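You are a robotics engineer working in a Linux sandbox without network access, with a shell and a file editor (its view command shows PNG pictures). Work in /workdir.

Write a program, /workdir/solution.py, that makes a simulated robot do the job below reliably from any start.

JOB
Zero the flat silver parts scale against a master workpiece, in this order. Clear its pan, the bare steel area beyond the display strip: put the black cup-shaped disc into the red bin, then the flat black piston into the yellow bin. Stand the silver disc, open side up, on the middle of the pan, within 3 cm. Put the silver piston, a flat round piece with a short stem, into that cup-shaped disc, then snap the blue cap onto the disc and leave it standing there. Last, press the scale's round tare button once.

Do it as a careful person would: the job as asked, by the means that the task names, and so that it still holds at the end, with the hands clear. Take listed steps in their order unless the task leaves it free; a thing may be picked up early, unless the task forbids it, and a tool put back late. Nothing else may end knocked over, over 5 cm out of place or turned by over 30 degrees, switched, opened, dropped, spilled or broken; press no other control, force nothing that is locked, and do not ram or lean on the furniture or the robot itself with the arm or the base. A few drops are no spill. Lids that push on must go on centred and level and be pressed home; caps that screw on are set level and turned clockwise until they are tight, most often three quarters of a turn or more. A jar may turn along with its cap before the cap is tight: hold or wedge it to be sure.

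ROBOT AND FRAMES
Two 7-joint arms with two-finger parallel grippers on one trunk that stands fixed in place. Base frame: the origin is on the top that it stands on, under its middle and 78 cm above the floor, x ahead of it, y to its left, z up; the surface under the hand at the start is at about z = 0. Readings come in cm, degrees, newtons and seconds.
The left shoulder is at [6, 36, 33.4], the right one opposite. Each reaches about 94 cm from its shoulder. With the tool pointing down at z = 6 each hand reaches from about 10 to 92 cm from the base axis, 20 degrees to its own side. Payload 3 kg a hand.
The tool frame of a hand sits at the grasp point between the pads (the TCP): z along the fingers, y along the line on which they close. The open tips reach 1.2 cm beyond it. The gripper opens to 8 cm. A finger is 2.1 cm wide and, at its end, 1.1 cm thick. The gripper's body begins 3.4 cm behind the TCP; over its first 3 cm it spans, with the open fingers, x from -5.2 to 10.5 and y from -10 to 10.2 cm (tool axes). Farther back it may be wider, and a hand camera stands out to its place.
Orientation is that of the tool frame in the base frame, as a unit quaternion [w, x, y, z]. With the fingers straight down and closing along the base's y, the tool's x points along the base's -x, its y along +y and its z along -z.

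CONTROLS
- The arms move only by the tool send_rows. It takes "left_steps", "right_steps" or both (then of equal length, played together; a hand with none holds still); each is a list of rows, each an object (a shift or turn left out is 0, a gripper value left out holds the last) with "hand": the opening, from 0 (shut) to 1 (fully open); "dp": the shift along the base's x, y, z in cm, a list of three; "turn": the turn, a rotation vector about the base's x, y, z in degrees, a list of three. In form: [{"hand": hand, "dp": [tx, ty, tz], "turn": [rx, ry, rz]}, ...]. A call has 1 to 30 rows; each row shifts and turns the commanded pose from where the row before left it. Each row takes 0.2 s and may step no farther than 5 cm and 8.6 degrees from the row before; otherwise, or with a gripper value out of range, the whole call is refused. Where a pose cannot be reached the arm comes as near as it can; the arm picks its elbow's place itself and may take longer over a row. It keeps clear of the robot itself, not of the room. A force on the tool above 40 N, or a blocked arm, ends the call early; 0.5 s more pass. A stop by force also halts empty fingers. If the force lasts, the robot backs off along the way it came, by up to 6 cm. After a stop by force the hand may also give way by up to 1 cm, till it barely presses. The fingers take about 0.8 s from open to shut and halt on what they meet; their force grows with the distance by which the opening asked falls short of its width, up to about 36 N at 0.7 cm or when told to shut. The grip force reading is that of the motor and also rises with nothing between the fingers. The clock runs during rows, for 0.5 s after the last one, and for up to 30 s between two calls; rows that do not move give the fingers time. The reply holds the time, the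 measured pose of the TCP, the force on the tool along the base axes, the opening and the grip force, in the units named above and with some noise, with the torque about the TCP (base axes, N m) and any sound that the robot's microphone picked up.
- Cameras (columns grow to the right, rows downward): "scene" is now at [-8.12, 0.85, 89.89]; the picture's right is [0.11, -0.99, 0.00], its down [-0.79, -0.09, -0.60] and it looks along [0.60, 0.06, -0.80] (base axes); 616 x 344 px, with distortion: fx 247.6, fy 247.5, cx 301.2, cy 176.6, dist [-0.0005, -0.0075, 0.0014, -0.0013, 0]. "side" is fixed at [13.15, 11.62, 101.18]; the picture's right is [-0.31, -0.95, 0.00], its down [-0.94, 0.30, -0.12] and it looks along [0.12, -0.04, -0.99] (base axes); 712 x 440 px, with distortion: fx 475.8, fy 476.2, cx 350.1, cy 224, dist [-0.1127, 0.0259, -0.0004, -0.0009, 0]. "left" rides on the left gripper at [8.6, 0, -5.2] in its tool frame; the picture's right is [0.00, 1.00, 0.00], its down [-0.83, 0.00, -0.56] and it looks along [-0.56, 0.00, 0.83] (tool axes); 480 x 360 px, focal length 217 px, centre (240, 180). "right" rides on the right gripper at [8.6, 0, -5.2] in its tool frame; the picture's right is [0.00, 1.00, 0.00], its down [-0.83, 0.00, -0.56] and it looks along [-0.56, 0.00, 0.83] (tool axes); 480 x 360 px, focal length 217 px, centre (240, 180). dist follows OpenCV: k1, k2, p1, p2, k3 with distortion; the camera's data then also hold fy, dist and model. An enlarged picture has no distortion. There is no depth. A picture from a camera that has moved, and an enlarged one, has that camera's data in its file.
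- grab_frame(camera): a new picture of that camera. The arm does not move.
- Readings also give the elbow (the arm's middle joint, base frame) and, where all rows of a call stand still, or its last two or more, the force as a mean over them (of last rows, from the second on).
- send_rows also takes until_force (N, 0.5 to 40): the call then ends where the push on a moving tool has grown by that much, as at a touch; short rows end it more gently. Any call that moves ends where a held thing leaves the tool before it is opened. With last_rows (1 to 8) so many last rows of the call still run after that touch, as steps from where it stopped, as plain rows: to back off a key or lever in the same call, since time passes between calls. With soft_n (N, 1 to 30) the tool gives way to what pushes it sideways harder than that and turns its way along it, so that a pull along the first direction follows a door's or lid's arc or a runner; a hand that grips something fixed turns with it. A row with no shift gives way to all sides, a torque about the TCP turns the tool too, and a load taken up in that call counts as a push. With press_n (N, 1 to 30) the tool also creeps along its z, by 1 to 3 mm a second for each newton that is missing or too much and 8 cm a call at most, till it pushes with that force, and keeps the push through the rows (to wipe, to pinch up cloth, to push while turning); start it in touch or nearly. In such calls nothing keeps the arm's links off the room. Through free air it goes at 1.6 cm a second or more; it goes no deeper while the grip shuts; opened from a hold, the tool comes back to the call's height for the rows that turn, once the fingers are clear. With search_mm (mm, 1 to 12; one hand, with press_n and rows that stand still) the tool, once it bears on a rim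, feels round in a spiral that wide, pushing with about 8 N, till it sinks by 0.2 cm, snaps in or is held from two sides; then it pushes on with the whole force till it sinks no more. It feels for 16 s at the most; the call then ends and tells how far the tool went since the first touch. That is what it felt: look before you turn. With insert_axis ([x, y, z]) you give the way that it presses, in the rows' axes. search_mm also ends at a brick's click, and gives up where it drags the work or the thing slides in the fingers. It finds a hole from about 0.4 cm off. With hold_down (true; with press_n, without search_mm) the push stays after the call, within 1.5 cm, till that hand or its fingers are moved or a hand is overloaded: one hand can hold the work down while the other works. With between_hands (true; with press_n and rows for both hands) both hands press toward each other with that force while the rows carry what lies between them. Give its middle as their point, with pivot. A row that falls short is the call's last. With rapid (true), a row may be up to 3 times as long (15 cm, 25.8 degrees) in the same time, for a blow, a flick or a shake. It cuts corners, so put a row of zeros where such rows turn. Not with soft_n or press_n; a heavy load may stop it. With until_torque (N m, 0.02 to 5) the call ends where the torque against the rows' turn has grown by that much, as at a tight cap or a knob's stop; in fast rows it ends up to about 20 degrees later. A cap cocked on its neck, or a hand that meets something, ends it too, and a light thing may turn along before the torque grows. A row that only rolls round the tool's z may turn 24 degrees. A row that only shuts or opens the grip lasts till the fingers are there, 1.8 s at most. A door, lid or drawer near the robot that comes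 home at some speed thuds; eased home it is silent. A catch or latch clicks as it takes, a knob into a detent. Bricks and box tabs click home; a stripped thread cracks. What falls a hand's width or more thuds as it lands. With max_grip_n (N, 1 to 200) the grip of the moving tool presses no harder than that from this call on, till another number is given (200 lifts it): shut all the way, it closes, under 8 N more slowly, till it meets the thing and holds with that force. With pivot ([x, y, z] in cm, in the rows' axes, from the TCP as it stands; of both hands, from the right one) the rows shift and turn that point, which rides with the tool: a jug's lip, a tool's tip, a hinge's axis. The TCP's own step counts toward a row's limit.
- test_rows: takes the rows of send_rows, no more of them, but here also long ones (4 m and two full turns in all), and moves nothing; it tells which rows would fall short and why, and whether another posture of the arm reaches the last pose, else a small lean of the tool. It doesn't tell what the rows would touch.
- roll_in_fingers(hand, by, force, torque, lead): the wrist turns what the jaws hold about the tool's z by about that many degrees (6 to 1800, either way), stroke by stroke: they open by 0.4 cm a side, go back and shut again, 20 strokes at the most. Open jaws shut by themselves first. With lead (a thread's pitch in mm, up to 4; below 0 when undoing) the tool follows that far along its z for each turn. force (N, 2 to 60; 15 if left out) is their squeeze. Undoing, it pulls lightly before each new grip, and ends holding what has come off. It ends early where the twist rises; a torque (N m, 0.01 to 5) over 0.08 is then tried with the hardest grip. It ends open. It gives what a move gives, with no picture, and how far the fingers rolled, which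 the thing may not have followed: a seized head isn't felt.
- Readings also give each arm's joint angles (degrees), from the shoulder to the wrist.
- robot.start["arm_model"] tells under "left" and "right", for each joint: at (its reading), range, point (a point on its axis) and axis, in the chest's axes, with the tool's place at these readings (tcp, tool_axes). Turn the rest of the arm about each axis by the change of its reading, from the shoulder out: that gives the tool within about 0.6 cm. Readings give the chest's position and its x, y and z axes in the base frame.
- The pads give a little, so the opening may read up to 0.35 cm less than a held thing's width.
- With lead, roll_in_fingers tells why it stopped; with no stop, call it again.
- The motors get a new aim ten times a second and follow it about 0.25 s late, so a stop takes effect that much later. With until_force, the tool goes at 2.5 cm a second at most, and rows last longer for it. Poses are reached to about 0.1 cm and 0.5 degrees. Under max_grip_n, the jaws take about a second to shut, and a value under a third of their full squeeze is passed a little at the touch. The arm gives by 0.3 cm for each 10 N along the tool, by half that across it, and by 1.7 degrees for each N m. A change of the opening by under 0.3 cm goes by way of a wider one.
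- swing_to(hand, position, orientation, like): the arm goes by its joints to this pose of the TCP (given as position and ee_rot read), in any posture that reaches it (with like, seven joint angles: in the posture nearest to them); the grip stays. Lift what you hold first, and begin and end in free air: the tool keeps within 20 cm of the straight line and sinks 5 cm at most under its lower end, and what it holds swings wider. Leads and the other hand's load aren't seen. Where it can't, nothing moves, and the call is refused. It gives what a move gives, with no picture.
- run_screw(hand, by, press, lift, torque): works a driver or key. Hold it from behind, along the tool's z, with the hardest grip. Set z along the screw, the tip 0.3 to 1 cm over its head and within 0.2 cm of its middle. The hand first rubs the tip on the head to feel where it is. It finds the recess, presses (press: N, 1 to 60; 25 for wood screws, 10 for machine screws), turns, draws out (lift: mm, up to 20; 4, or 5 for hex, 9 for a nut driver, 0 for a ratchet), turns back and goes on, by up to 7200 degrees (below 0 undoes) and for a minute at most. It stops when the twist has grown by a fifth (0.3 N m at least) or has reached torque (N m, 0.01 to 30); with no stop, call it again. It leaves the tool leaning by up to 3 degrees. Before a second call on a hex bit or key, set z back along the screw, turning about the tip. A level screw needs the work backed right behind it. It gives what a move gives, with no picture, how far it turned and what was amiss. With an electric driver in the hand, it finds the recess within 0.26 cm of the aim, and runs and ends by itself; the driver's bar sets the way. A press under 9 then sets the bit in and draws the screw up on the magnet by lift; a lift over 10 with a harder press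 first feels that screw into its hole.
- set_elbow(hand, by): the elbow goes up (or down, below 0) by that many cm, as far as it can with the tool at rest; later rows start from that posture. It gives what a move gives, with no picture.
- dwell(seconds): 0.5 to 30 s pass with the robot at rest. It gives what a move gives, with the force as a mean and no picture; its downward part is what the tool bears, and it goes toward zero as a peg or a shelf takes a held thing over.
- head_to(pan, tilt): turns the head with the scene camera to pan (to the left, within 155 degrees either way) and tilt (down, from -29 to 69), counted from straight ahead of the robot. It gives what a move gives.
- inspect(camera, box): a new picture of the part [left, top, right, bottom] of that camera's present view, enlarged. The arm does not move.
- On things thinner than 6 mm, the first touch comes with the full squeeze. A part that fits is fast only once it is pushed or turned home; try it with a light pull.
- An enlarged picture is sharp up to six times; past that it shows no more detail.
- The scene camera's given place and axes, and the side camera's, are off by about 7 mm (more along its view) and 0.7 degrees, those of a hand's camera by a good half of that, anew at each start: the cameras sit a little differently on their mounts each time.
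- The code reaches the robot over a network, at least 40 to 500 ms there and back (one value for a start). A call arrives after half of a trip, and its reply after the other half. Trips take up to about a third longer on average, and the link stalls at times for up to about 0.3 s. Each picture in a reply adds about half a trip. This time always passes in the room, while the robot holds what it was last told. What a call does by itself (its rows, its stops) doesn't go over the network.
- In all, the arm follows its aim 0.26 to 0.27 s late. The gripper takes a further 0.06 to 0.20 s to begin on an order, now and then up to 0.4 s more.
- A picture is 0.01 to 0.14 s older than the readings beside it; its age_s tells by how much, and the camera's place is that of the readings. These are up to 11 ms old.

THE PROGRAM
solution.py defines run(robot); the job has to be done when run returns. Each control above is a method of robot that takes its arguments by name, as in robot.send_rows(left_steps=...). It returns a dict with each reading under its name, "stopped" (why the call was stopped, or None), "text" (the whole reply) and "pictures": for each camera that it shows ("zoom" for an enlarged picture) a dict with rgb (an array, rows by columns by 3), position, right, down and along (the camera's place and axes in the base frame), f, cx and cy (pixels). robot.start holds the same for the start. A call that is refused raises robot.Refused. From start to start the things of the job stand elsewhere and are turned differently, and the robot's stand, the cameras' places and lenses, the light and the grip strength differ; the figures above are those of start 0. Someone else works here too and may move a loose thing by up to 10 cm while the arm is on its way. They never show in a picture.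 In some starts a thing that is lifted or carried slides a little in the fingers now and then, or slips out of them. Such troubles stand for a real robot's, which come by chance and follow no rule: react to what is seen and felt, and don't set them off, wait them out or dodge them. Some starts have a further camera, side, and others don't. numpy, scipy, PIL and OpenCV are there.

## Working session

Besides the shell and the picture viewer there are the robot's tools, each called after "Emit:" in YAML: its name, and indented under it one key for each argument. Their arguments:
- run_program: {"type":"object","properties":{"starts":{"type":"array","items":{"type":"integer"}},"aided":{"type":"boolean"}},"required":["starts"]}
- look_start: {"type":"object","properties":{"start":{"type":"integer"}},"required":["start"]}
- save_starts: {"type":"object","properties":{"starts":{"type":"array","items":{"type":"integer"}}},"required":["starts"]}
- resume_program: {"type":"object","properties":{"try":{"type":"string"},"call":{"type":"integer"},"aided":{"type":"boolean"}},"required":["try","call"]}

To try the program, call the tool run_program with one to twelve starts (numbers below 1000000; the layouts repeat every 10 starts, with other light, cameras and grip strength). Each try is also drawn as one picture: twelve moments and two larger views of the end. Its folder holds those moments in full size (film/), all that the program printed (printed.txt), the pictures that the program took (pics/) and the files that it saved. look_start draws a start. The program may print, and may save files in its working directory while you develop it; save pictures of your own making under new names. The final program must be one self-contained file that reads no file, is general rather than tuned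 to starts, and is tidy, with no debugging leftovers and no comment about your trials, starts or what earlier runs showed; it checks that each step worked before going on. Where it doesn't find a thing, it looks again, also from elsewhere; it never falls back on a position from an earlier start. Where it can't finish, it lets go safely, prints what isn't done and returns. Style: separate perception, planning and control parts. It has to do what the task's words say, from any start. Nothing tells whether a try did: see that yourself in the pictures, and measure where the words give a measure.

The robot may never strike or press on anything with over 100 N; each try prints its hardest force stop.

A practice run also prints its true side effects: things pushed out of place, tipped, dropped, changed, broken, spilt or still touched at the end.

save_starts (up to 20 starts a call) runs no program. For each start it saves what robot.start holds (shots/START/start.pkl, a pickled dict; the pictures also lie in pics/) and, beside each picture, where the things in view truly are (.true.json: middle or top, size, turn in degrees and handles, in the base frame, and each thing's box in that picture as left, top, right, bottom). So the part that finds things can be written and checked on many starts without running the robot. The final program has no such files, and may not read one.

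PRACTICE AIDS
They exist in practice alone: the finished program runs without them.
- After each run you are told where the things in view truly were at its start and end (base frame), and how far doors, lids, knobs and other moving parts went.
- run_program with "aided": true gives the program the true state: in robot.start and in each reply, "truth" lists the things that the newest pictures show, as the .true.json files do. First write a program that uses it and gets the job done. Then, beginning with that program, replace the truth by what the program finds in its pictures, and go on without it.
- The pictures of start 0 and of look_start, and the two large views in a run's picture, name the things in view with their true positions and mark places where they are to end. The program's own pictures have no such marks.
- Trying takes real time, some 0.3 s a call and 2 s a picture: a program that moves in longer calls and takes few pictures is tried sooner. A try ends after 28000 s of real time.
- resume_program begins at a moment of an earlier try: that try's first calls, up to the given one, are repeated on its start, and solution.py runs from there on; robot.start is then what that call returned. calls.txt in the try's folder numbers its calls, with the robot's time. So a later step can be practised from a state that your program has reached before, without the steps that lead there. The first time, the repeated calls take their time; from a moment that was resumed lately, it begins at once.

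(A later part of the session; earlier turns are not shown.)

View /tmp/a.png

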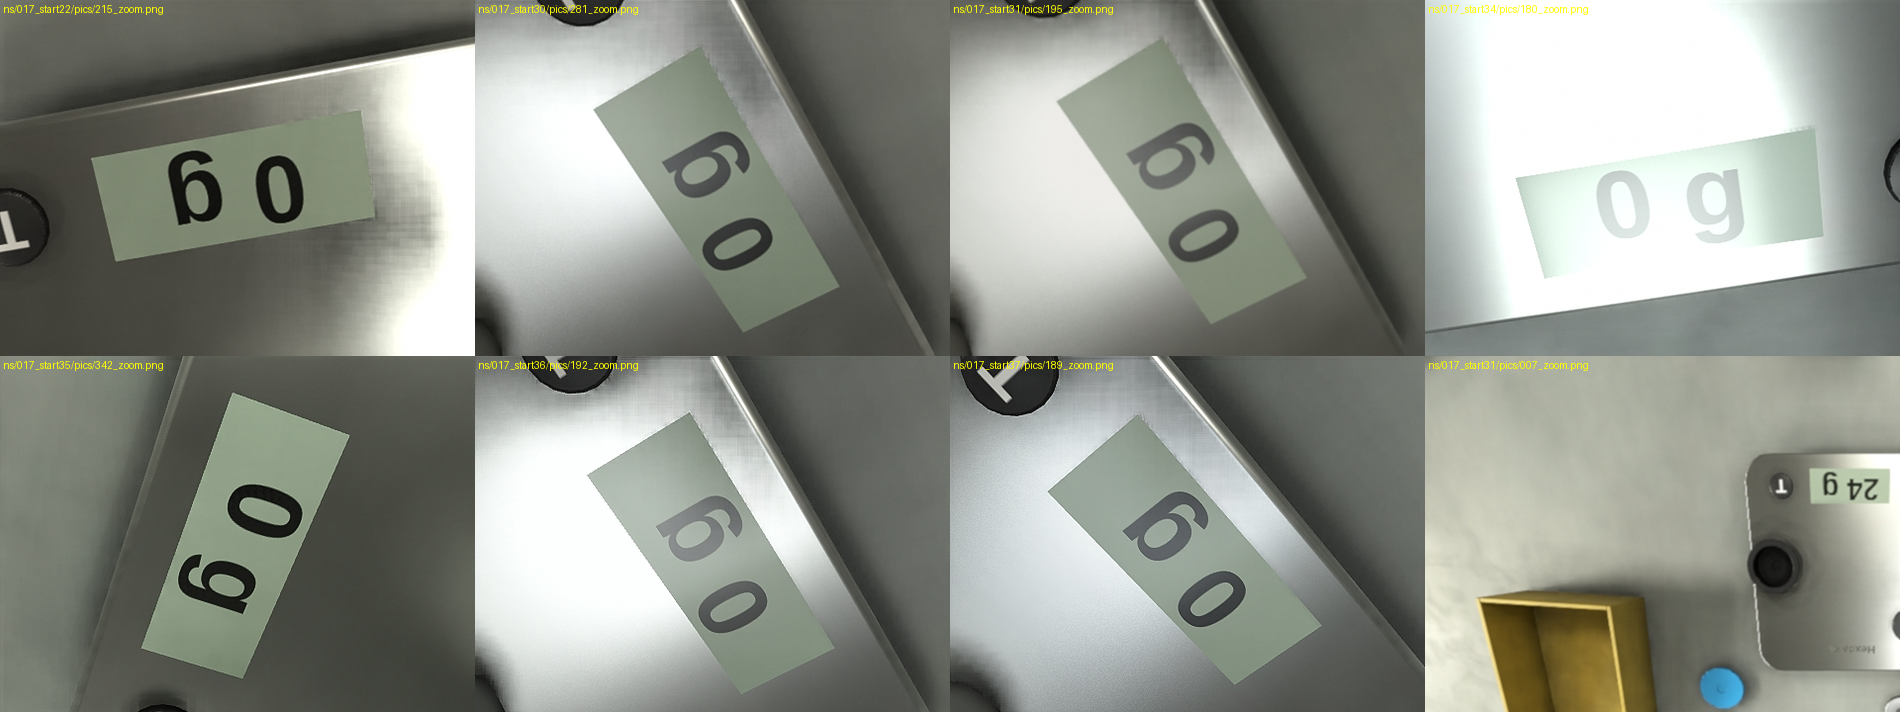

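```bash
cd /workdir && grep -v "^follow\|^scale\|^stroke" runs/017_start33/log.txt | cut -c1-160 | sed -n 51,72p; echo ---30; grep "^peck\|^load\|^cup" runs/017_start30/log.txt | cut -c1-120 | paste - - - | sed 's/load silver piston//' | cut -c1-200; echo ---35;  grep "^peck\|^load silver p\|^load blue\|^cup" runs/017_start35/log.txt | cut -c1-120 | sed 's/load silver piston//' | tr '\n' '\t' | sed 's/\t *\[/\n[/g' | cut -c1-200
```

```text
load silver piston [0.06 0.01 0.2 ] 0.4 0.76
cup [-0.007  0.003 -0.   ] 0.62
peck [0. 0.] [-0.041 -0.103  0.008] [0.5, -0.1, -0.2]
load silver piston [-0.02 -0.01 -0.01] 0.2 0.76
cup [-0.013 -0.001  0.   ] 0.61
peck [0. 0.] [0.063 0.043 0.05 ] [0.1, -0.7, 0.5]
load silver piston [0.01 0.02 0.01] 0.1 0.77
cup [ 0.005 -0.003  0.   ] 0.61
peck [0. 0.] [-0.018  0.022  0.015] [0.1, 0.4, 1.0]
load silver piston [-0.06  0.01 -0.01] 0.7 0.76
cup [-0.019  0.095  0.   ] 0.62
peck [0. 0.] [-0.007 -0.001  0.02 ] [0.1, -0.2, -0.8]
load silver piston [-0.01 -0.01 -0.01] 0.9 0.76
cup [-0.006 -0.025  0.   ] 0.62
peck [0.06 0.  ] [-0.02  -0.065  0.039] [0.4, 0.0, 0.8]
load silver piston [ 0.05 -0.01 -0.02] 0.2 0.75
cup [-0.016 -0.032  0.   ] 0.63
peck [0.03 0.05] [-0.071 -0.028  0.064] [0.4, -0.4, 0.0]
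load silver piston [-0.   -0.    0.04] 0.4 0.75
cup [-0.02  0.03  0.  ] 0.62
peck [-0.03  0.05] [ 0.036 -0.06  -0.018] [0.1, -0.2, 0.9]
load silver piston [-0.02  0.02  0.01] 1.4 0.77
---30
load silver disc [-0.02  0.01 -0.02] 0.5 0.59	 [ 0.11 -0.08 -0.08] 0.5 0.71	cup [ 0.     0.032 -0.   ] 0.58
peck [0. 0.] [-0.051  0.011  0.068] [0.0, -0.1, -0.1]	 [-0.04 -0.02 -0.01] 0.1 0.71	cup [ 0.005 -0.007  0.   ] 0.6
peck [0. 0.] [-0.013  0.054  0.062] [-0.5, -0.2, 0.3]	 [0.02 0.04 0.01] 0.0 0.72	cup [-0.028 -0.007  0.   ] 0.61
peck [0. 0.] [-0.015 -0.051  0.058] [0.9, -0.9, -0.1]	 [0.01 0.02 0.02] 0.5 0.71	cup [0.04  0.035 0.   ] 0.61
peck [0. 0.] [0.059 0.132 0.051] [-1.0, -0.5, 0.4]	 [-0.04 -0.07 -0.02] 0.5 0.72	cup [-0.001 -0.049  0.   ] 0.6
peck [0.06 0.  ] [-0.035 -0.005  0.074] [-0.3, -0.6, -0.5]	 [ 0.03  0.05 -0.02] 0.0 0.71	cup [0.003 0.045 0.   ] 0.6
peck [0.03 0.05] [-0.041 -0.12   0.068] [-0.3, -0.1, -1.3]	 [-0.01 -0.    0.02] 0.2 0.71	cup [-0.    -0.013  0.   ] 0.59
peck [-0.03  0.05] [0.041 0.058 0.052] [0.3, -0.1, 0.0]	 [ 0.    0.01 -0.01] 0.6 0.71	cup [0.047 0.01  0.   ] 0.61
peck [-0.06  0.  ] [0.063 0.033 0.08 ] [0.1, 0.4, 0.0]	 [-0.02 -0.03  0.01] 0.2 0.73	cup [-0.004 -0.     0.   ] 0.61
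peck [-0.03 -0.05] [-0.098  0.002  0.054] [0.0, -0.1, 1.0]	 [ 0.01  0.   -0.01] 0.2 0.72	cup [0.004 0.004 0.   ] 0.6
peck [ 0.03 -0.05] [0.018 0.11  0.061] [-0.2, -0.1, 1.0]	 [0.01 0.   0.01] 0.6 0.71	cup [-0.025  0.004  0.   ] 0.61
peck [0.1  0.06] [0.026 0.041 0.081] [-0.1, 0.7, -0.5]	 [-0.01  0.   -0.02] 0.3 0.71	cup [0.013 0.011 0.   ] 0.59
peck [0.   0.12] [ 0.07  -0.045  0.062] [-0.3, -0.2, 0.3]	 [ 0.01 -0.    0.03] 0.0 0.71	cup [-0.029 -0.006  0.   ] 0.6
peck [-0.1   0.06] [ 0.005 -0.     0.033] [-0.8, -0.2, 1.1]	 [-0.02 -0.    0.01] 0.6 0.72	cup [ 0.03  -0.003  0.   ] 0.61
peck [-0.1  -0.06] [-0.024 -0.014 -0.577] [-0.3, -0.6, 0.5]	load blue cap [ 0.02 -0.06 -0.05] 0.4 0.64	cup [-0.026  0.023  0.   ] 0.54
peck [0. 0.] [-0.019 -0.03  -0.361] [-1.3, -0.9, 0.1]		
---35
 [-0.06 -0.11 -0.05] 0.2 0.7	cup [ 0.03  -0.004 -0.   ] 0.63	peck [0. 0.] [ 0.004 -0.097  0.028] [-0.2, 0.3, 0.1]
[0.02 0.03 0.03] 0.3 0.73	cup [-0.031 -0.018  0.   ] 0.6	peck [0. 0.] [ 0.044 -0.024  0.   ] [-0.7, 0.7, 0.9]
[-0.02  0.    0.01] 0.5 0.73	cup [ 0. -0.  0.] 0.6	peck [0. 0.] [ 0.05   0.036 -0.005] [0.2, 0.2, -0.6]
[-0.02 -0.01 -0.02] 0.2 0.71	cup [0.037 0.037 0.   ] 0.61	peck [0. 0.] [ 0.043 -0.013 -0.009] [0.4, -0.3, 0.4]
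[ 0.02  0.02 -0.03] 0.8 0.72	cup [-0.011  0.021  0.   ] 0.62	peck [0.06 0.  ] [0.031 0.046 0.037] [1.0, -1.1, 0.5]
[-0.01 -0.    0.02] 0.6 0.73	cup [-0.023  0.022  0.   ] 0.62	peck [0.03 0.05] [ 0.033 -0.048 -0.006] [-0.6, -0.2, 0.7]
[-0.02 -0.    0.03] 0.8 0.73	cup [ 0.03  -0.013  0.   ] 0.61	peck [-0.03  0.05] [-0.023  0.061 -0.002] [-1.1, -0.7, -0.6]
[-0.    0.02 -0.04] 0.6 0.72	cup [-0.031  0.015  0.   ] 0.62	peck [-0.06  0.  ] [-0.097 -0.004  0.016] [-1.1, 0.9, 1.1]
[ 0.04 -0.01 -0.02] 0.9 0.72	cup [ 0.023 -0.003  0.   ] 0.63	peck [-0.03 -0.05] [ 0.037 -0.058  0.014] [-0.2, 1.1, -0.1]
[-0.02 -0.01  0.  ] 0.9 0.72	cup [-0.018 -0.023  0.   ] 0.61	peck [ 0.03 -0.05] [-0.047 -0.03   0.029] [-0.8, -0.6, 0.0]
[0.01 0.01 0.02] 0.9 0.72	cup [0.005 0.015 0.   ] 0.62	peck [0.1  0.06] [ 0.025 -0.006  0.004] [0.3, 0.3, 0.4]
[0.01 0.02 0.02] 0.4 0.73	cup [-0.022 -0.002  0.   ] 0.62	peck [0.   0.12] [-0.018  0.016 -0.017] [0.0, 0.2, 0.1]
[-0.   -0.01 -0.02] 0.1 0.74	cup [ 0.019 -0.003  0.   ] 0.61	peck [-0.1   0.06] [ 0.021 -0.047  0.002] [-0.3, 0.1, 0.2]
[-0.   -0.01 -0.01] 0.1 0.72	cup [0.008 0.008 0.   ] 0.6	peck [-0.1  -0.06] [ 0.033 -0.028  0.017] [0.4, 0.3, 0.6]
[0.02 0.   0.04] 0.6 0.72	cup [-0.024 -0.003  0.   ] 0.62	peck [-0.   -0.12] [ 0.036 -0.004 -0.01 ] [-0.3, -0.3, 0.2]
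[-0.02  0.01 -0.03] 0.2 0.72	cup [0.027 0.008 0.   ] 0.62	peck [ 0.1  -0.06] [0.049 0.027 0.009] [0.1, -0.6, 1.3]
[ 0.08 -0.07  0.15] 0.6 0.73	cup [ 0.01  -0.008  0.   ] 0.6	peck [0. 0.] [0.085 0.    0.03 ] [-0.1, -0.2, 0.3]
[-0.03  0.01 -0.03] 0.1 0.73	cup [-0.005  0.059  0.   ] 0.61	peck [0. 0.] [ 0.043 -0.01   0.044] [-0.7, 0.2, 0.4]
[-0.    0.    0.05] 0.0 0.73	cup [-0.02  -0.065  0.   ] 0.59	peck [0. 0.] [ 0.031  0.098 -0.619] [-0.1, 0.0, 0.2]	load blue cap [-0.08 -0.06  0.02] 0.1 0.66	cup [ 0.009 -0.012  0.   ] 0.53	peck [0. 0.
```

```bash
cd /workdir && grep -v "^follow\|^scale\|^stroke\|^cup\|^sight" runs/017_start38/log.txt | cut -c1-330 | sed -n 5,100p
```

```text
survey (38, -18, 30) (20.6,-7.7,1) (50.0,4.8,0) {'red': (23.1,19.3,203), 'yellow': (26.8,-35.9,220)} {'blue cap': [31.7, -20.2, 0.0], 'black disc': [21.6, -13.2, 1.8], 'black piston': [22.8, -4.3, 1.8], 'silver disc': [14.2, 6.7, 0.0], 'silver piston': [39.6, 0.8, 0.0]}
plan black disc right Pose(point=array([ 21.57018949, -13.20635211,   3.86409989]), yaw=(60.0), pitch=-10)
calibrated black piston right [-0.15  0.16  0.9 ] [-0.16 -0.28  0.1 ] [0.14 0.12 0.11 0.04 0.06 0.17 0.16]
gripped black disc 3.89 [ 0.05  0.11 -0.12]
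bin pose Pose(point=array([23.85263835, 18.88464472,  3.2399581 ]), yaw=(110.0), pitch=(-10.00246043879984)) right
set down [-0.16  0.07 -0.28]
dark area black disc 13.580000000000002
plan black piston left Pose(point=array([22.78598955, -4.29090062,  3.77      ]), yaw=(-70.0), pitch=0)
calibrated blue cap left [0.2  0.27 0.11] [-0.01 -0.03 -0.48] [0.05 0.15 0.15 0.1  0.05 0.09 0.15]
gripped black piston 0.67 [-0.05 -0.16 -0.03]
bin pose Pose(point=array([ 28.43478725, -34.70966656,   2.2400961 ]), yaw=(-20.0), pitch=(0.11698632209961589)) left
set down [ 0.07 -0.15  0.03]
dark area black piston 5.780000000000001
plan silver disc right Pose(point=array([14.16965654,  6.74544037,  2.        ]), yaw=(70.0), pitch=0)
gripped silver disc 3.91 [0.02 0.04 0.01]
load silver disc [-0.11  0.    0.04] 0.2 0.56
set down [-0.09  0.14 -0.04]
plan silver piston right Pose(point=array([39.60485366,  0.84574652,  2.20087099]), yaw=(0.0), pitch=15)
gripped silver piston 0.66 [-0.05 -0.09 -0.  ]
TEXT None ['right hand out of reach, approached as far as the arm can: row 22 (row 22: joint 1 at its end (1 is at the shoulder); short by 0.4 cm and 0.0 degrees)'] [23.16 -7.48  9.67] 0.66
SETBACK the right arm fell short [23.16 -7.48  9.67] 331.3
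set down [-0.01 -0.12  0.01]
plan silver piston right Pose(point=array([27.18334674, -3.62320066,  3.93409989]), yaw=(60.0), pitch=-10)
gripped silver piston 0.63 [ 0.01 -0.05 -0.03]
load silver piston [-0.03 -0.03  0.05] 0.8 0.73
peck [0. 0.] [-0.035 -0.047 -0.045] [-0.2, -0.8, 0.2]
load silver piston [ 0.03  0.01 -0.01] 1.6 0.72
peck [0. 0.] [-0.021  0.041 -0.061] [0.0, 0.4, 2.3]
load silver piston [-0.03 -0.01 -0.01] 1.2 0.72
peck [0. 0.] [-0.146 -0.103 -0.037] [0.5, -0.4, 0.8]
load silver piston [-0.01 -0.01  0.02] 1.3 0.73
peck [0. 0.] [-0.029  0.031 -0.071] [0.1, -0.9, 0.4]
load silver piston [-0.01  0.02  0.  ] 1.2 0.72
peck [0.06 0.  ] [ 0.011  0.02  -0.075] [0.7, -0.6, 0.1]
load silver piston [-0.   -0.01 -0.  ] 1.3 0.71
peck [0.03 0.05] [ 0.039  0.071 -0.071] [0.0, 0.5, -0.4]
load silver piston [ 0.03 -0.02 -0.02] 0.7 0.71
peck [-0.03  0.05] [ 0.033 -0.06  -0.054] [0.0, 0.0, -0.3]
load silver piston [0.02 0.02 0.  ] 1.3 0.72
peck [-0.06  0.  ] [-0.034  0.021 -0.022] [0.0, 0.2, 0.2]
load silver piston [-0.    0.01 -0.02] 1.7 0.7
peck [-0.03 -0.05] [-0.017 -0.006 -0.058] [-1.0, 0.3, -0.1]
load silver piston [ 0.05 -0.01  0.04] 2.6 0.71
peck [ 0.03 -0.05] [-0.048  0.03  -0.086] [-0.3, -0.2, 0.0]
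load silver piston [-0.02  0.   -0.  ] 2.5 0.71
peck [0.1  0.06] [ 0.058 -0.001 -0.025] [0.0, 0.3, 0.5]
load silver piston [-0.03 -0.   -0.  ] 2.6 0.71
peck [0.   0.12] [-0.02  -0.005 -0.046] [-0.2, 0.0, 0.1]
load silver piston [ 0.01 -0.01  0.  ] 1.9 0.7
peck [-0.1   0.06] [ 0.015  0.028 -0.069] [0.7, -0.8, 0.9]
load silver piston [-0.01  0.   -0.01] 1.6 0.71
peck [-0.1  -0.06] [-0.023  0.032 -0.089] [0.7, 0.7, 1.2]
load silver piston [ 0.02 -0.01 -0.03] 1.4 0.69
peck [-0.   -0.12] [ 0.083 -0.006 -0.026] [0.4, 0.2, 0.0]
load silver piston [0.01 0.02 0.02] 1.7 0.69
peck [ 0.1  -0.06] [ 0.008 -0.003 -0.067] [-0.1, 0.4, 0.2]
SETBACK the silver piston does not go into the silver disc [23.43 -8.03  8.22] 557.2
set down [-0.04 -0.   -0.08]
plan silver piston right Pose(point=array([19.43187462, -4.02000644,  3.85694717]), yaw=(90.0), pitch=-5)
gripped silver piston 0.65 [-0.03 -0.06  0.09]
load silver piston [-0.07  0.02  0.04] 0.5 0.73
peck [0. 0.] [-0.045 -0.08  -0.07 ] [-0.2, -0.2, 0.5]
load silver piston [ 0.02 -0.03 -0.02] 0.5 0.72
peck [0. 0.] [ 0.014  0.116 -0.072] [-0.3, 0.9, 1.1]
load silver piston [-0.02 -0.02 -0.01] 0.1 0.73
peck [0. 0.] [-0.047  0.031 -0.557] [-0.1, 0.6, -0.5]
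seated [-0.01 -0.06  0.  ] 0.44
plan blue cap right Pose(point=array([ 31.66803068, -20.17841664,   1.71409989]), yaw=(60.0), pitch=-10)
gripped blue cap 3.83 [-0.    0.04  0.04]
load blue cap [-0.12 -0.01  0.07] 0.4 0.66
peck [0. 0.] [-0.039 -0.013 -0.269] [1.0, 0.4, 0.2]
on disc blue cap [-0.06 -0.07 -0.42] 0.8 0.74
TEXT None ['right hand out of reach, approached as far as the arm can: row 4 (row 4: joint 1 at its end (1 is at the shoulder); short by 0.3 cm and 2.0 degrees)'] [23.65 -7.16 13.15] 4.03
SETBACK the right arm fell short [23.65 -7.16 13.15] 656.6
on disc blue cap [ 0.04 -0.02 -0.43] 1.2 0.72
TEXT None ['right hand out of reach, approached as far as the arm can: row 5 (row 5: joint 1 at its end (1 is at the shoulder); short by 0.5 cm and 3.0 degrees)'] [23.76 -7.82 13.07] 4.03
TEXT None ["right hand out of reach, approached as far as the arm can: row 5 (row 5: the arm would meet the robot's body; short by 1.1 cm and 1.0 degrees)"] [23.42 -8.03  8.83] 0.0
SETBACK the right arm fell short [23.42 -8.03  8.83] 666.8
on disc blue cap [-0.02  0.02 -0.45] 1.2 0.72
TEXT None ['right hand out of reach, approached as far as the arm can: row 5 (row 5: joint 1 at its end (1 is at the shoulder); short by 0.6 cm and 3.0 degrees)'] [23.71 -7.87 13.07] 4.01
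TEXT None ["right hand out of reach, approached as far as the arm can: row 4 (row 4: the arm would meet the robot's body; short by 1.1 cm and 1.0 degrees)"] [23.48 -7.89  9.82] 0.01
SETBACK the right arm fell short [23.48 -7.89  9.82] 677.7
on disc blue cap [-0.    0.01 -0.44] 0.7 0.72
TEXT None ['right hand out of reach, approached as far as the arm can: row 5 (row 5: joint 1 at its end (1 is at the shoulder); short by 0.5 cm and 3.0 degrees)'] [23.79 -7.73 13.  ] 3.98
SETBACK the right arm fell short [23.79 -7.73 13.  ] 684.0
on disc blue cap [ 0.01 -0.04 -0.39] 2.0 0.71
TEXT None ["right hand out of reach, approached as far as the arm can: row 15 (row 15: the arm would meet the robot's body; short by 0.1 cm and 5.0 degrees)"] [23.84 -8.01 13.1 ] 3.98
SETBACK the right arm fell short [23.84 -8.01 13.1 ] 692.3
TEXT None ["right hand out of reach, approached as far as the arm can: row 2 (row 2: the arm would meet the robot's body; short by 0.2 cm and 5.0 degrees)"] [23.84 -8.01 13.11] 3.98
SETBACK the right arm fell short [23.84 -8.01 13.11] 693.4
TEXT None ["right hand out of reach, approached as far as the arm can: row 1 (row 1: the arm would meet the robot's body; short by 1.2 cm and 0.0 degrees)"] [23.84 -8.01 13.11] 3.98
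```

```bash
cd /workdir && wc -l src/*.py && cat src/a_head.py && cat build.py && ls runs | tail -20
```

```text
  151 src/a_head.py
  467 src/b_see.py
  302 src/c_plan.py
  639 src/d_ctrl.py
 1559 total
"""Zero the parts scale against a master workpiece.

The file has four parts: the shapes of the things, perception (pictures in, places out),
planning (places in, hand poses out) and control (the arms and the steps of the job).
Lengths are in cm, angles in degrees, forces in newtons, places in the base frame.
"""
import itertools
from dataclasses import dataclass, replace

import cv2
import numpy as np
from scipy.optimize import least_squares, minimize
from scipy.signal import correlate
from scipy.spatial.transform import Rotation

UP = np.array([0.0, 0.0, 1.0])


def turned(yaw):
    """The matrix of a turn about the vertical."""
    return Rotation.from_euler("z", yaw, degrees=True).as_matrix()


def flat_distance(a, b):
    return float(np.hypot(a[0] - b[0], a[1] - b[1]))


# ======================================================================================
# Shapes
# ======================================================================================

def circle(radius, centre=(0, 0)):
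    angle = np.linspace(0, 2 * np.pi, 120, endpoint=False)
    return np.column_stack([np.cos(angle), np.sin(angle)]) * radius + centre


def oblong(half, corner=0.0, centre=(0, 0)):
    """Evenly spaced points round a rectangle with rounded corners."""
    arc = circle(corner + 1e-3)
    knots = arc + np.sign(np.roll(arc, -1, 0) + arc) * (np.array(half) - corner)
    knots = np.vstack([knots, knots[:1]])
    length = np.r_[0, np.cumsum(np.linalg.norm(np.diff(knots, axis=0), axis=1))]
    along = np.arange(0, length[-1], 0.05)
    return np.column_stack([np.interp(along, length, knots[:, k]) for k in (0, 1)]) + centre


def box_points(lower, upper, spacing=1.2):
    ticks = [np.linspace(a, b, int(np.ceil((b - a) / spacing)) + 1) for a, b in zip(lower, upper)]
    points = np.array(list(itertools.product(*ticks)))
    return points[(np.isclose(points, lower) | np.isclose(points, upper)).any(1)]


def tube_points(radius, bottom, top):
    return np.array([(x, y, z) for x, y in circle(radius)[::6]
                     for z in np.linspace(bottom, top, int(np.ceil((top - bottom) / 1.2)) + 1)])


@dataclass(frozen=True)
class Shape:
    """A round thing, measured from the middle of its foot."""
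    colour: str
    solids: tuple       # tubes: inner radius, outer radius, bottom, top
    edges: tuple        # circular edges that show from near by: radius, height
    marks: tuple        # circular edges that show from afar: radius, height, weight
    face: tuple         # a circle on its upper face: radius, height
    grip_height: float = 0.0
    grip_width: float = 0.0
    most_lean: float = 20.0     # of the fingers that take it
    least_score: float = 0.47   # of a fit that counts as a sighting

    @property
    def radius(self):
        return max(solid[1] for solid in self.solids)

    @property
    def height(self):
        return max(solid[3] for solid in self.solids)

    def hull(self, foot, margin=0.0):
        """Points round the thing as it stands there."""
        return foot + tube_points(self.radius + margin, 0, self.height)


def cup_shape(colour, top, grip_height):
    return Shape(colour, ((0, 2.0, 0, 0.5), (1.5, 2.0, 0, top)),
                 ((1.935, top), (1.56, top), (1.995, top - 0.07), (1.5, top - 0.07), (0.4, 0.5)),
                 ((1.97, top, 0.55), (1.53, top, 0.45)), (1.75, top), grip_height, 4.0)


def piston_shape(colour):
    return Shape(colour, ((0, 1.43, 0, 0.6), (0, 1.48, 0.26, 0.34), (0, 0.4, 0, 1.55)),
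                 ((1.365, 0.6), (1.425, 0.535), (1.425, 0.385), (1.47, 0.26), (1.42, 0.07), (0.335, 1.55), (0.4, 1.49)),
                 ((1.41, 0.55, 0.75), (0.38, 1.55, 0.25)), (0.95, 0.6), 1.97, 0.8, least_score=0.4)


SHAPES = {
    "black disc": cup_shape("black", 2.1, 1.9),
    "black piston": piston_shape("black"),
    "silver disc": cup_shape("silver", 2.5, 2.0),
    "silver piston": piston_shape("silver"),
    "blue cap": Shape("blue", ((0, 1.45, 0, 0.4), (0, 2.0, 0.4, 0.8)),
                      ((1.935, 0.8), (1.995, 0.735), (2.0, 0.48), (0.45, 0.8)),
                      ((1.98, 0.75, 1.0),), (1.2, 0.8), 1.55, 4.0, most_lean=10.0),
    "tare button": Shape("black", ((0, 0.9, 0, 0.25),), ((0.9, 0.2), (0.9, 0.02)),
                         ((0.9, 0.15, 1.0),), (0.75, 0.25)),
}
# The silver disc with the silver piston down on its floor; the edges are the piston's.
SEATED_PISTON = Shape("silver", ((1.5, 2.0, 0, 2.5), (0, 1.43, 0, 1.1), (0, 0.4, 0, 2.05)),
                      ((1.365, 1.1), (1.425, 1.035), (0.335, 2.05), (0.4, 1.99)), (), (0.3, 2.05), least_score=0.4)
CAP_SEAT = 2.1      # the height of the cap's foot over the disc's when it is on

SCALE_HALF, SCALE_TOP, SCALE_CORNER = (8.35, 7.85), 1.8, 1.7
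PAN_MIDDLE, TARE_BUTTON, DISPLAY = (1.8, 0.0), (-6.2, -5.2), (-6.15, 0.0)   # in the scale's frame
DISPLAY_HALF = (1.25, 3.0)
BIN_HALF, BIN_TOP, BIN_LOW_END, BIN_SLOPE_START, BIN_FLOOR = (7.5, 5.0), 5.0, 3.0, 2.3, 0.3
PALLET_HALF, PALLET_TOP, PALLET_HOLE, PALLET_HOLE_RADIUS = (5.75, 9.25), 15.2, (3.15, 6.35), 2.15

CAMERA_PLACE = np.array([8.6, 0.0, -5.2])       # of a hand's camera, in the tool frame
CAMERA_AXES = ((0, 1, 0), (-0.8275, 0, -0.5615), (-0.5615, 0, 0.8275))      # right, down, along
FINGER_TIP = 1.2


def finger_boxes(opening):
    """Lower and upper corners of the boxes that hold the two fingers, in the tool frame."""
    boxes = []
    for side in (-1, 1):
        for thickness, back, front in ((1.25, -0.9, FINGER_TIP), (2.0, -2.0, -0.7), (2.8, -3.4, -1.8)):
            y = sorted((side * opening / 2, side * (opening / 2 + thickness)))
            boxes.append(((-1.05, y[0], back), (1.05, y[1], front)))
    return boxes


@dataclass(frozen=True)
class Place:
    """Where an oblong thing stands."""
    x: float
    y: float
    yaw: float

    def __repr__(self): return f"({self.x:.1f},{self.y:.1f},{self.yaw:.0f})"  # LOG

    def point(self, local, z=0.0):
        return np.array([self.x, self.y, 0.0]) + turned(self.yaw) @ [local[0], local[1], z]

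    def local(self, points):
        return (np.asarray(points, float) - [self.x, self.y, 0.0]) @ turned(self.yaw)

    def covers(self, points, half, margin=0.0):
        return (np.abs(self.local(points)[..., :2]) <= np.add(half, margin)).all(-1)


import re,sys
s=''.join(open('/workdir/src/'+f).read() for f in ('a_head.py','b_see.py','c_plan.py','d_ctrl.py'))
if 'final' in sys.argv:
    s=re.sub(r'^ *LOG\(.*\n','',s,flags=re.M); s=re.sub(r'^.*# LOG\n\n?','',s,flags=re.M)
else:
    s+='''

def LOG(*a):
    with open("log.txt","a") as f: f.write(" ".join(str(x) for x in a).replace("np.float64","")+"\\n")
def DUMP(*a):
    import pickle
    with open("dump.pkl","ab") as f: pickle.dump(a,f)
'''
    if 'extra' in sys.argv: s+=open('/workdir/src/z_extra.py').read()
open('/workdir/solution.py','w').write(s)
011_start0
012_start21
012_start22
012_start23
012_start26
012_start28
012_start29
013_start21
014_start22
015_start22
016_start22
017_start22
017_start30
017_start31
017_start33
017_start34
017_start35
017_start36
017_start37
017_start38
```

```bash
cd /workdir && cat src/d_ctrl.py | head -420
```

```text
# ======================================================================================
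# Control
# ======================================================================================

GRIP_FORCE = 25
ATTEMPTS = 6
TRAVEL_HEIGHT = 8.0     # an empty hand keeps its fingertips above the bins
PARKED = {side: Pose(np.array([34.0, 57.0 * sign, 42.0]), 20.0 * sign) for side, sign in OUTWARD.items()}
VANTAGES = ((31, 0, 28), (53, 4, 36), (38, 20, 30), (38, -18, 30), (24, 0, 26), (40, 4, 38), (60, -6, 38))
# Where a part is tried on the bore, from its middle as seen.
FEELING_PATTERN = np.vstack([np.zeros((4, 2)), circle(0.06)[::20], circle(0.12)[10::20]])


class Setback(Exception):
    """A step did not go as planned; it may be tried again."""


class OutOfReach(Setback):
    """The arm fell short of a pose."""


class Arm:
    """One arm with its fingers and its camera."""

    def __init__(self, robot, side, readings):
        self.robot, self.side, self.readings = robot, side, readings
        self.mount = None       # the camera's mount error, once it has been measured
        self.load = None
        self.sounds = []

    def reading(self, name):
        return self.readings[f"{self.side}_{name}"]

    @property
    def point(self):
        return np.array(self.reading("position"), float)

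    @property
    def opening(self):
        return max(self.reading("grip_width"), 0.0)

    @property
    def axes(self):
        """The tool's axes, from the joint angles, which are read more finely than its quaternion."""
        model, turn = self.robot.start["arm_model"][self.side], Rotation.identity()
        for axis, at, now in zip(model["axis"], model["at"], self.reading("joint angles")):
            turn = turn * Rotation.from_rotvec(np.multiply(axis, now - at) / np.linalg.norm(axis), degrees=True)
        return np.transpose(self.readings["chest axes"]) @ turn.as_matrix() @ np.transpose(model["tool_axes"])

    @property
    def pose(self):
        axes, middle = self.axes, bearing(self.side, self.point) - 45 * OUTWARD[self.side]
        yaw = np.degrees(np.arctan2(-axes[0, 1], axes[1, 1]))
        return Pose(self.point, middle + (yaw - middle + 180) % 360 - 180, np.degrees(np.arctan2(-axes[2, 0], -axes[2, 2])))

    def send(self, rows, **options):
        """Play rows; gives why they were stopped, or None."""
        for first in range(0, len(rows), 30):
            try:
                reply = self.robot.send_rows(**{f"{self.side}_steps": rows[first:first + 30]}, **options)
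            except self.robot.Refused as refusal:
                raise Setback(f"a move was refused ({refusal})") from refusal
            self.readings.update(reply)
            self.sounds += [line for line in reply["text"].splitlines() if line.startswith("heard")]
            if reply["stopped"] and "as much as was asked" not in reply["stopped"] or "out of reach" in reply["text"]: LOG("TEXT", reply["stopped"], [l for l in reply["text"].splitlines() if "reach" in l or "heard" in l], self.point, self.opening)  # LOG
            if reply["stopped"] or "out of reach" in reply["text"]:
                return reply["stopped"]
        return None

    def rows_through(self, poses):
        rows, point, axes = [], self.point, self.axes
        for pose in poses:
            shift, turn = pose.point - point, Rotation.from_matrix(pose.axes @ axes.T).as_rotvec(degrees=True)
            count = int(max(np.linalg.norm(shift) / 4.5, np.linalg.norm(turn) / 8)) + 1
            rows += [{"dp": (shift / count).tolist(), "turn": (turn / count).tolist()}] * count
            point, axes = pose.point, pose.axes
        return rows

    def follow(self, poses):
        stopped = self.send(self.rows_through(poses) + [{}, {}])
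        self.check_load()
        if stopped:
            raise Setback(f"the {self.side} arm was stopped ({stopped})")
        if np.linalg.norm(self.point - poses[-1].point) > 0.6:
            raise OutOfReach(f"the {self.side} arm fell short")

    def move(self, pose):
        self.follow(sweep(self.pose, pose))

    def feel(self, shift, force, step=0.1):
        """Move slowly until something pushes back; tells whether something did."""
        count = int(np.linalg.norm(shift) / step) + 1
        stopped = self.send([{"dp": (np.asarray(shift) / count).tolist()}] * count, until_force=force)
        self.check_load()
        return bool(stopped)

    def line_up(self, point):
        """Come down onto a point in short strokes. The error left by one stroke is taken out on the way
        up for the next, so that the joints' play always acts in the same way."""
        for share in (1, 1, 0.6, 0.6, 0.6):
            stroke = [{"dp": (share * (point - self.point) + 0.6 * UP).tolist()}, {}] + [{"dp": [0, 0, -0.1]}] * 6
            stopped = self.send(stroke)
            self.check_load()
            LOG("stroke", (self.point - point).round(3))
            if stopped or flat_distance(self.point, point) < 0.04:
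                return

    def grip(self, width):
        self.send([{"hand": float(np.clip(width / 8, 0, 1))}, {}], max_grip_n=GRIP_FORCE)

    def check_load(self):
        if self.load and (self.opening < 0.5 * SHAPES[self.load.name].grip_width or "left the" in self.readings["text"]):
            name, self.load = self.load.name, None
            raise Setback(f"the {name} slipped out of the fingers")

    def held(self):
        """The foot and the axis of the load, in the base frame."""
        return self.point + self.axes @ self.load.foot, self.axes @ self.load.axis

    def view(self, picture, with_load=True):
        margin = 0.35 if self.mount is None else 0.05
        hidden = [box_points(np.subtract(lower, margin), np.add(upper, margin), 9) for lower, upper in finger_boxes(self.opening)]
        if self.load and with_load:
            hidden.append(self.load.foot + 1.08 * (self.load.points() - self.load.foot))
        return View(picture, np.zeros(6) if self.mount is None else self.mount,
                    [self.point + points @ self.axes.T for points in hidden])

    def picture(self):
        return self.view(self.robot.grab_frame(camera=self.side)["pictures"][self.side])

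    def enlarged(self, box):
        return self.view(self.robot.inspect(camera=self.side, box=[int(round(v)) for v in box])["pictures"]["zoom"])

    def close_up(self, points):
        """An enlarged picture that holds the points."""
        lens = self.robot.start["pictures"][self.side]
        size = np.array(lens["rgb"].shape[1::-1])
        axes = dict(zip(("right", "down", "along"), np.array(CAMERA_AXES) @ self.axes.T))
        pixels = self.view({**lens, **axes, "position": self.point + self.axes @ CAMERA_PLACE}).project(points)
        half = size / 2 * np.clip((np.ptp(pixels, axis=0) / size).max(), 1 / 6, 1)
        middle = np.clip((pixels.min(0) + pixels.max(0)) / 2, half, size - half)
        return self.enlarged([*(middle - half), *(middle + half)])

    def survey(self, in_detail):
        """The camera's whole view and, in detail, its four quarters enlarged."""
        whole = self.picture()
        height, width = whole.rgb.shape[:2]
        return [whole] + [self.enlarged([x * width, y * height, (x + 0.55) * width, (y + 0.55) * height])
                          for x in (0, 0.45) for y in (0, 0.35) if in_detail]


class Job:
    def __init__(self, robot):
        readings = dict(robot.start)
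        self.arms = {side: Arm(robot, side, readings) for side in SHOULDERS}
        self.arm = self.arms["right"]
        self.world = World()
        self.tare_clicked = False

    # ---- moving about ----

    def travel(self, goal, lowest=TRAVEL_HEIGHT):
        arm = self.arm
        route = plan_route(arm.side, self.world, arm.opening, arm.load, arm.pose, goal, lowest)
        try:
            if route is None:
                LOG("no way", arm.pose, goal)
                raise OutOfReach(f"there is no free way for the {arm.side} hand")
            arm.follow([pose for k, pose in enumerate(route) if pose.point[2] < 24 or k % 2] + [goal])
        except OutOfReach:
            self.world.unreached.append((arm.side, goal))
            raise

    def park(self):
        self.travel(PARKED[self.arm.side], lowest=26)

    def use(self, side):
        if side != self.arm.side:
            self.park()
            self.arm = self.arms[side]

    def side_costs(self):
        return {side: 3.0 * (side != self.arm.side) for side in SHOULDERS}

    # ---- looking ----

    def survey_from(self, x, y, z, in_detail):
        """Look down from a place above the table; gives the views and the middle of what they show."""
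        options = [(0.1 * abs(pitch + 15) + 0.02 * abs(yaw) + 0.2 * abs(dx) + 0.2 * abs(dy), Pose(np.array([x + dx, y + dy, z]), yaw, pitch))
                   for dx in (0, 6, 12) for dy in (0, -8, 8) for yaw in (0, -30, 30) for pitch in (-15, -25, 0)]
        _, pose = best_stance(self.arm.side, Obstacles(self.world), tool_points(8), options, approach=(0,))
        if pose is None:
            return None, None
        self.travel(pose, lowest=20)
        return self.arm.survey(in_detail), pose.point[:2]

    def sight(self, name, foot, view=None, slack=1.2):
        """Where the part stands, if a close picture shows it upright near this place."""
        shape = SHAPES[name]
        view = view or self.arm.close_up(shape.hull(foot, slack))
        view = view.behind(self.world.screens(foot, view.origin))
        rough = self.arm.mount is None
        seen = fit_round(view, shape, foot, slack=slack, depth=1.5 if rough else 0.3)
        LOG("sight", name, foot.round(2), "->", seen.foot.round(2), round(seen.score, 2))
        if seen.score < shape.least_score or abs(seen.foot[2] - foot[2]) > (2.5 if rough else 0.8):
            return None
        return settled(view, shape, seen, foot[2])

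    def spot(self, name, views, centre):
        """Pick the part out of a survey and confirm it in a close picture."""
        shape = SHAPES[name]
        for foot in self.world.candidates(views, name, centre):
            view = self.arm.close_up(shape.hull(foot, 1.2))
            foot = self.sight(name, foot, view)
            if foot is not None and (foot[2] > 0 or face_colour(view, shape, Sighting(foot, UP, 1)) == shape.colour):
                self.world.parts[name] = np.r_[foot[:2], self.world.floor(foot)]
                return True
        return False

    def search(self, names=(), near=None):
        """Survey from one place after another until the fixtures and the named parts are found."""
        world = self.world
        for name in names:
            world.parts.pop(name, None)
        nearby = () if near is None else ((near[0], near[1], 24), (near[0] + 8, near[1] - 6, 30))
        for vantage in nearby + VANTAGES:
            views, centre = self.survey_from(*vantage, in_detail=not set(names) <= set(world.parts))
            if views is None:
                continue
            world.note_fixtures(views, centre)
            if world.scale:
                for name in names:
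                    if name not in world.parts:
                        self.spot(name, views, centre)
            LOG("survey", vantage, world.scale, world.pallet, world.bins, {k: v.round(1).tolist() for k, v in world.parts.items()})
            missing = [name for name in names if name not in world.parts] + world.missing()
            if not missing:
                return
        raise Setback(f"cannot find the {', '.join(missing)}")

    def watch_fixtures(self):
        """Check in passing that the bins and the scale stand where they stood; tells whether one had to be sought."""
        world, view = self.world, self.arm.picture()
        gone = [world.bins.pop(colour) for colour in world.follow_bins(view)]
        if world.follow_scale(view):
            gone, world.scale = gone + [world.scale], None
        if gone:
            LOG("gone", gone)
            self.search(near=(gone[0].x, gone[0].y))
        return bool(gone)

    def look_from_above(self, point, distance=HOVER + 2):
        pose = plan_look(self.arm.side, self.world, point, self.arm.pose.yaw, self.arm.opening, distance)
        if pose is None:
            raise Setback("there is no free place to look from")
        self.travel(pose)

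    def locate(self, name, near):
        """Find a part again: first where it should be, then wherever it is."""
        foot = self.world.parts.get(name)
        if foot is not None:
            self.look_from_above(foot + SHAPES[name].height * UP)
            foot = self.sight(name, foot, slack=1.5)
        if foot is None:
            self.search([name], near)
        else:
            self.world.parts[name] = foot

    def calibrate(self):
        """Measure the mount error of the arm's camera by looking at one part from several sides."""
        arm, world, looks = self.arm, self.world, []
        arm.grip(6)
        name, poses = plan_camera_check(arm.side, world, arm.opening)
        shape, foot = SHAPES[name], world.parts[name]
        if len(poses) < 5 or np.ptp([pose.yaw for pose in poses]) < 80:
            raise Setback("there is too little room to check the camera")
        for pose in poses:
            self.travel(pose)
            view = arm.close_up(shape.hull(foot, 1.0))
            seen = fit_round(view.behind(world.screens(foot, view.origin)), shape, foot, slack=1.5, depth=1.5)
            if seen.score < shape.least_score:
                self.search([name], near=foot)
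                raise Setback(f"the {name} was not where it had been seen")
            looks.append((view.picture, (seen.foot + shape.face[1] * UP - view.origin) @ view.axes))
        mount, misfits = fit_mount(looks, foot[2] + shape.face[1])
        LOG("calibrated", name, arm.side, mount[:3].round(2), np.degrees(mount[3:]).round(2), (10 * misfits).round(2))
        if np.sort(misfits)[-2] > 0.07:
            raise Setback("the looks for checking the camera do not agree")
        arm.mount = mount

    # ---- handling ----

    def take(self, name, spots, tilt=0):
        """Grasp a part in a way that suits the spots where it is to go."""
        world = self.world
        for _ in range(ATTEMPTS):
            if name not in world.parts:
                self.search([name], near=self.arm.point)
            side, grasp = plan_grasp(world, name, spots(), tilt, self.side_costs())
            LOG("plan", name, side, grasp)
            if side is None:
                self.search([name], near=world.parts[name])
                raise Setback(f"there is no room to grasp the {name}")
            self.use(side)
            if self.arm.mount is None:
                self.calibrate()
            self.arm.grip(open_width(name))
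            self.travel(grasp.backed(HOVER))
            if self.watch_fixtures():
                continue
            expected, foot = world.parts[name], self.sight(name, world.parts[name])
            if foot is None:
                self.search([name], near=expected)
                continue
            world.parts[name], grasp = foot, grasp.shifted(foot - expected)
            if Obstacles(world, world.parts_at(foot)).gaps(grasp, tool_points(open_width(name))).min() > -0.15:
                return self.close_on(name, grasp)
        raise Setback(f"could not get at the {name}")

    def close_on(self, name, grasp):
        arm, shape, expected = self.arm, SHAPES[name], self.world.parts[name]
        arm.move(grasp.backed(shape.height + FINGER_TIP + 0.6 - shape.grip_height))
        foot = self.sight(name, expected, slack=0.5)
        try:
            if foot is None:
                raise Setback(f"the {name} was no longer under the fingers")
            grasp = grasp.shifted(foot - expected)
            if arm.feel(grasp.point - arm.point, 4, step=0.25) and arm.point[2] > grasp.point[2] + 0.2:
                raise Setback(f"the fingers met something above the {name}")
            arm.grip(0)
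            LOG("gripped", name, arm.opening, (arm.point - grasp.point).round(2))
            if abs(arm.opening - shape.grip_width + 0.1) > 0.35:
                arm.grip(open_width(name))
                raise Setback(f"the fingers did not get hold of the {name}")
        except Setback:
            arm.move(grasp.backed(HOVER))
            raise
        arm.load = Load(name, (foot - arm.point) @ arm.axes * [1, 0, 1], UP @ arm.axes)
        del self.world.parts[name]

    def measure_load(self, also=np.zeros((0, 3))):
        """See how the part sits in the fingers, in a picture that also holds these points; gives the picture."""
        arm, name = self.arm, self.arm.load.name
        shape, (foot, axis) = SHAPES[name], arm.held()
        picture = arm.close_up(np.vstack([shape.hull(foot, 0.5), shape.hull(foot - MOST_SLIDE * axis), also])).picture
        seen = fit_round(arm.view(picture, with_load=False), shape, foot, axis, slack=1.4, depth=1.2, tilts=[arm.axes[:, 1]])
        DUMP("load", name, picture, arm.mount, arm.point, arm.axes, arm.opening, foot, axis)  # LOG
        LOG("load", name, ((seen.foot - foot) @ arm.axes).round(2), round(seen.tilt, 1), round(seen.score, 2))
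        if seen.score < shape.least_score - 0.07:
            raise Setback(f"cannot see how the {name} sits in the fingers")
        arm.load = Load(name, (seen.foot - arm.point) @ arm.axes, seen.axis @ arm.axes)
        return picture

    def carry(self, spots, above=MOST_SLIDE + 0.3, tilt=0):
        """Bring the load to a height over the best of the spots; gives the pose in which it would rest there."""
        arm = self.arm
        _, pose = plan_release(arm.side, self.world, arm.load, spots, arm.pose.yaw, tilt)
        if pose is None:
            raise Setback(f"there is no room to put the {arm.load.name} down")
        self.travel(pose.shifted(above * UP), lowest=min(arm.point[2], pose.point[2]) + 0.7)
        return pose

    def let_go(self):
        arm = self.arm
        arm.load = None
        arm.grip(arm.opening + 1.0)
        arm.move(arm.pose.backed(3))

    def set_down(self, pose):
        """Lower the load until it rests on something, a little below the pose at most, and let go."""
        arm = self.arm
        if not arm.feel(pose.point + 0.8 * UP - arm.point, 3, step=0.3):
            arm.feel(-1.1 * UP, 3)
        LOG("set down", (arm.point - pose.point).round(2))
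        name, foot = arm.load.name, arm.held()[0]
        if arm.point[2] > pose.point[2] + MOST_SLIDE + 0.2:
            arm.move(arm.pose.shifted(1.5 * UP))
            raise Setback(f"the {name} met something on its way down")
        self.world.parts[name] = np.r_[foot[:2], self.world.floor(foot)]
        self.let_go()

    def put_aside(self):
        """Stand whatever is held on the nearest free place."""
        if self.arm.load:
            self.set_down(self.carry(free_spots(self.world, self.arm.held()[0]), tilt=20))

    def insert(self, name, depth):
        """Take a part to the silver disc, lower it into the bore by `depth` and let go."""
        world, disc = self.world, SHAPES["silver disc"]

        def spots():
            return [(0.0, world.parts["silver disc"] + disc.height * UP)]

        self.take(name, spots)
        arm = self.arm
        pose = self.carry(spots())
        for nudge in FEELING_PATTERN:
            cup = world.parts["silver disc"]
            picture = self.measure_load(also=cup + tube_points(2.4, 2, 2.5))
            seen = fit_round(arm.view(picture), disc, cup, slack=0.8)
            LOG("cup", (seen.foot - cup).round(3), round(seen.score, 2))
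            if seen.score < disc.least_score - 0.1:
                del world.parts["silver disc"]
                raise Setback("the silver disc is no longer in its place")
            world.parts["silver disc"] = seen.foot
            if abs(arm.load.upright_pitch - pose.pitch) > 3:
                pose = self.carry(spots())
                continue
            target = spots()[0][1] + np.r_[nudge, 0] + arm.point - arm.held()[0]
            arm.line_up(target + 0.35 * UP)
            arm.feel((target[2] - depth - arm.point[2]) * UP, 2.5)
            LOG("peck", nudge.round(2), (arm.point - target).round(3), arm.reading("wrist_force"))
            if target[2] - arm.point[2] > 0.65 * depth:
                return self.let_go()
            arm.move(replace(pose, point=target + 1.8 * UP))
        raise Setback(f"the {name} does not go into the silver disc")

    def rest_fingers_over(self, point):
        """Bring the fingers over a point that they are to press; gives the pose in which they would touch it."""
        side, pose = plan_press(self.world, point, self.side_costs())
```

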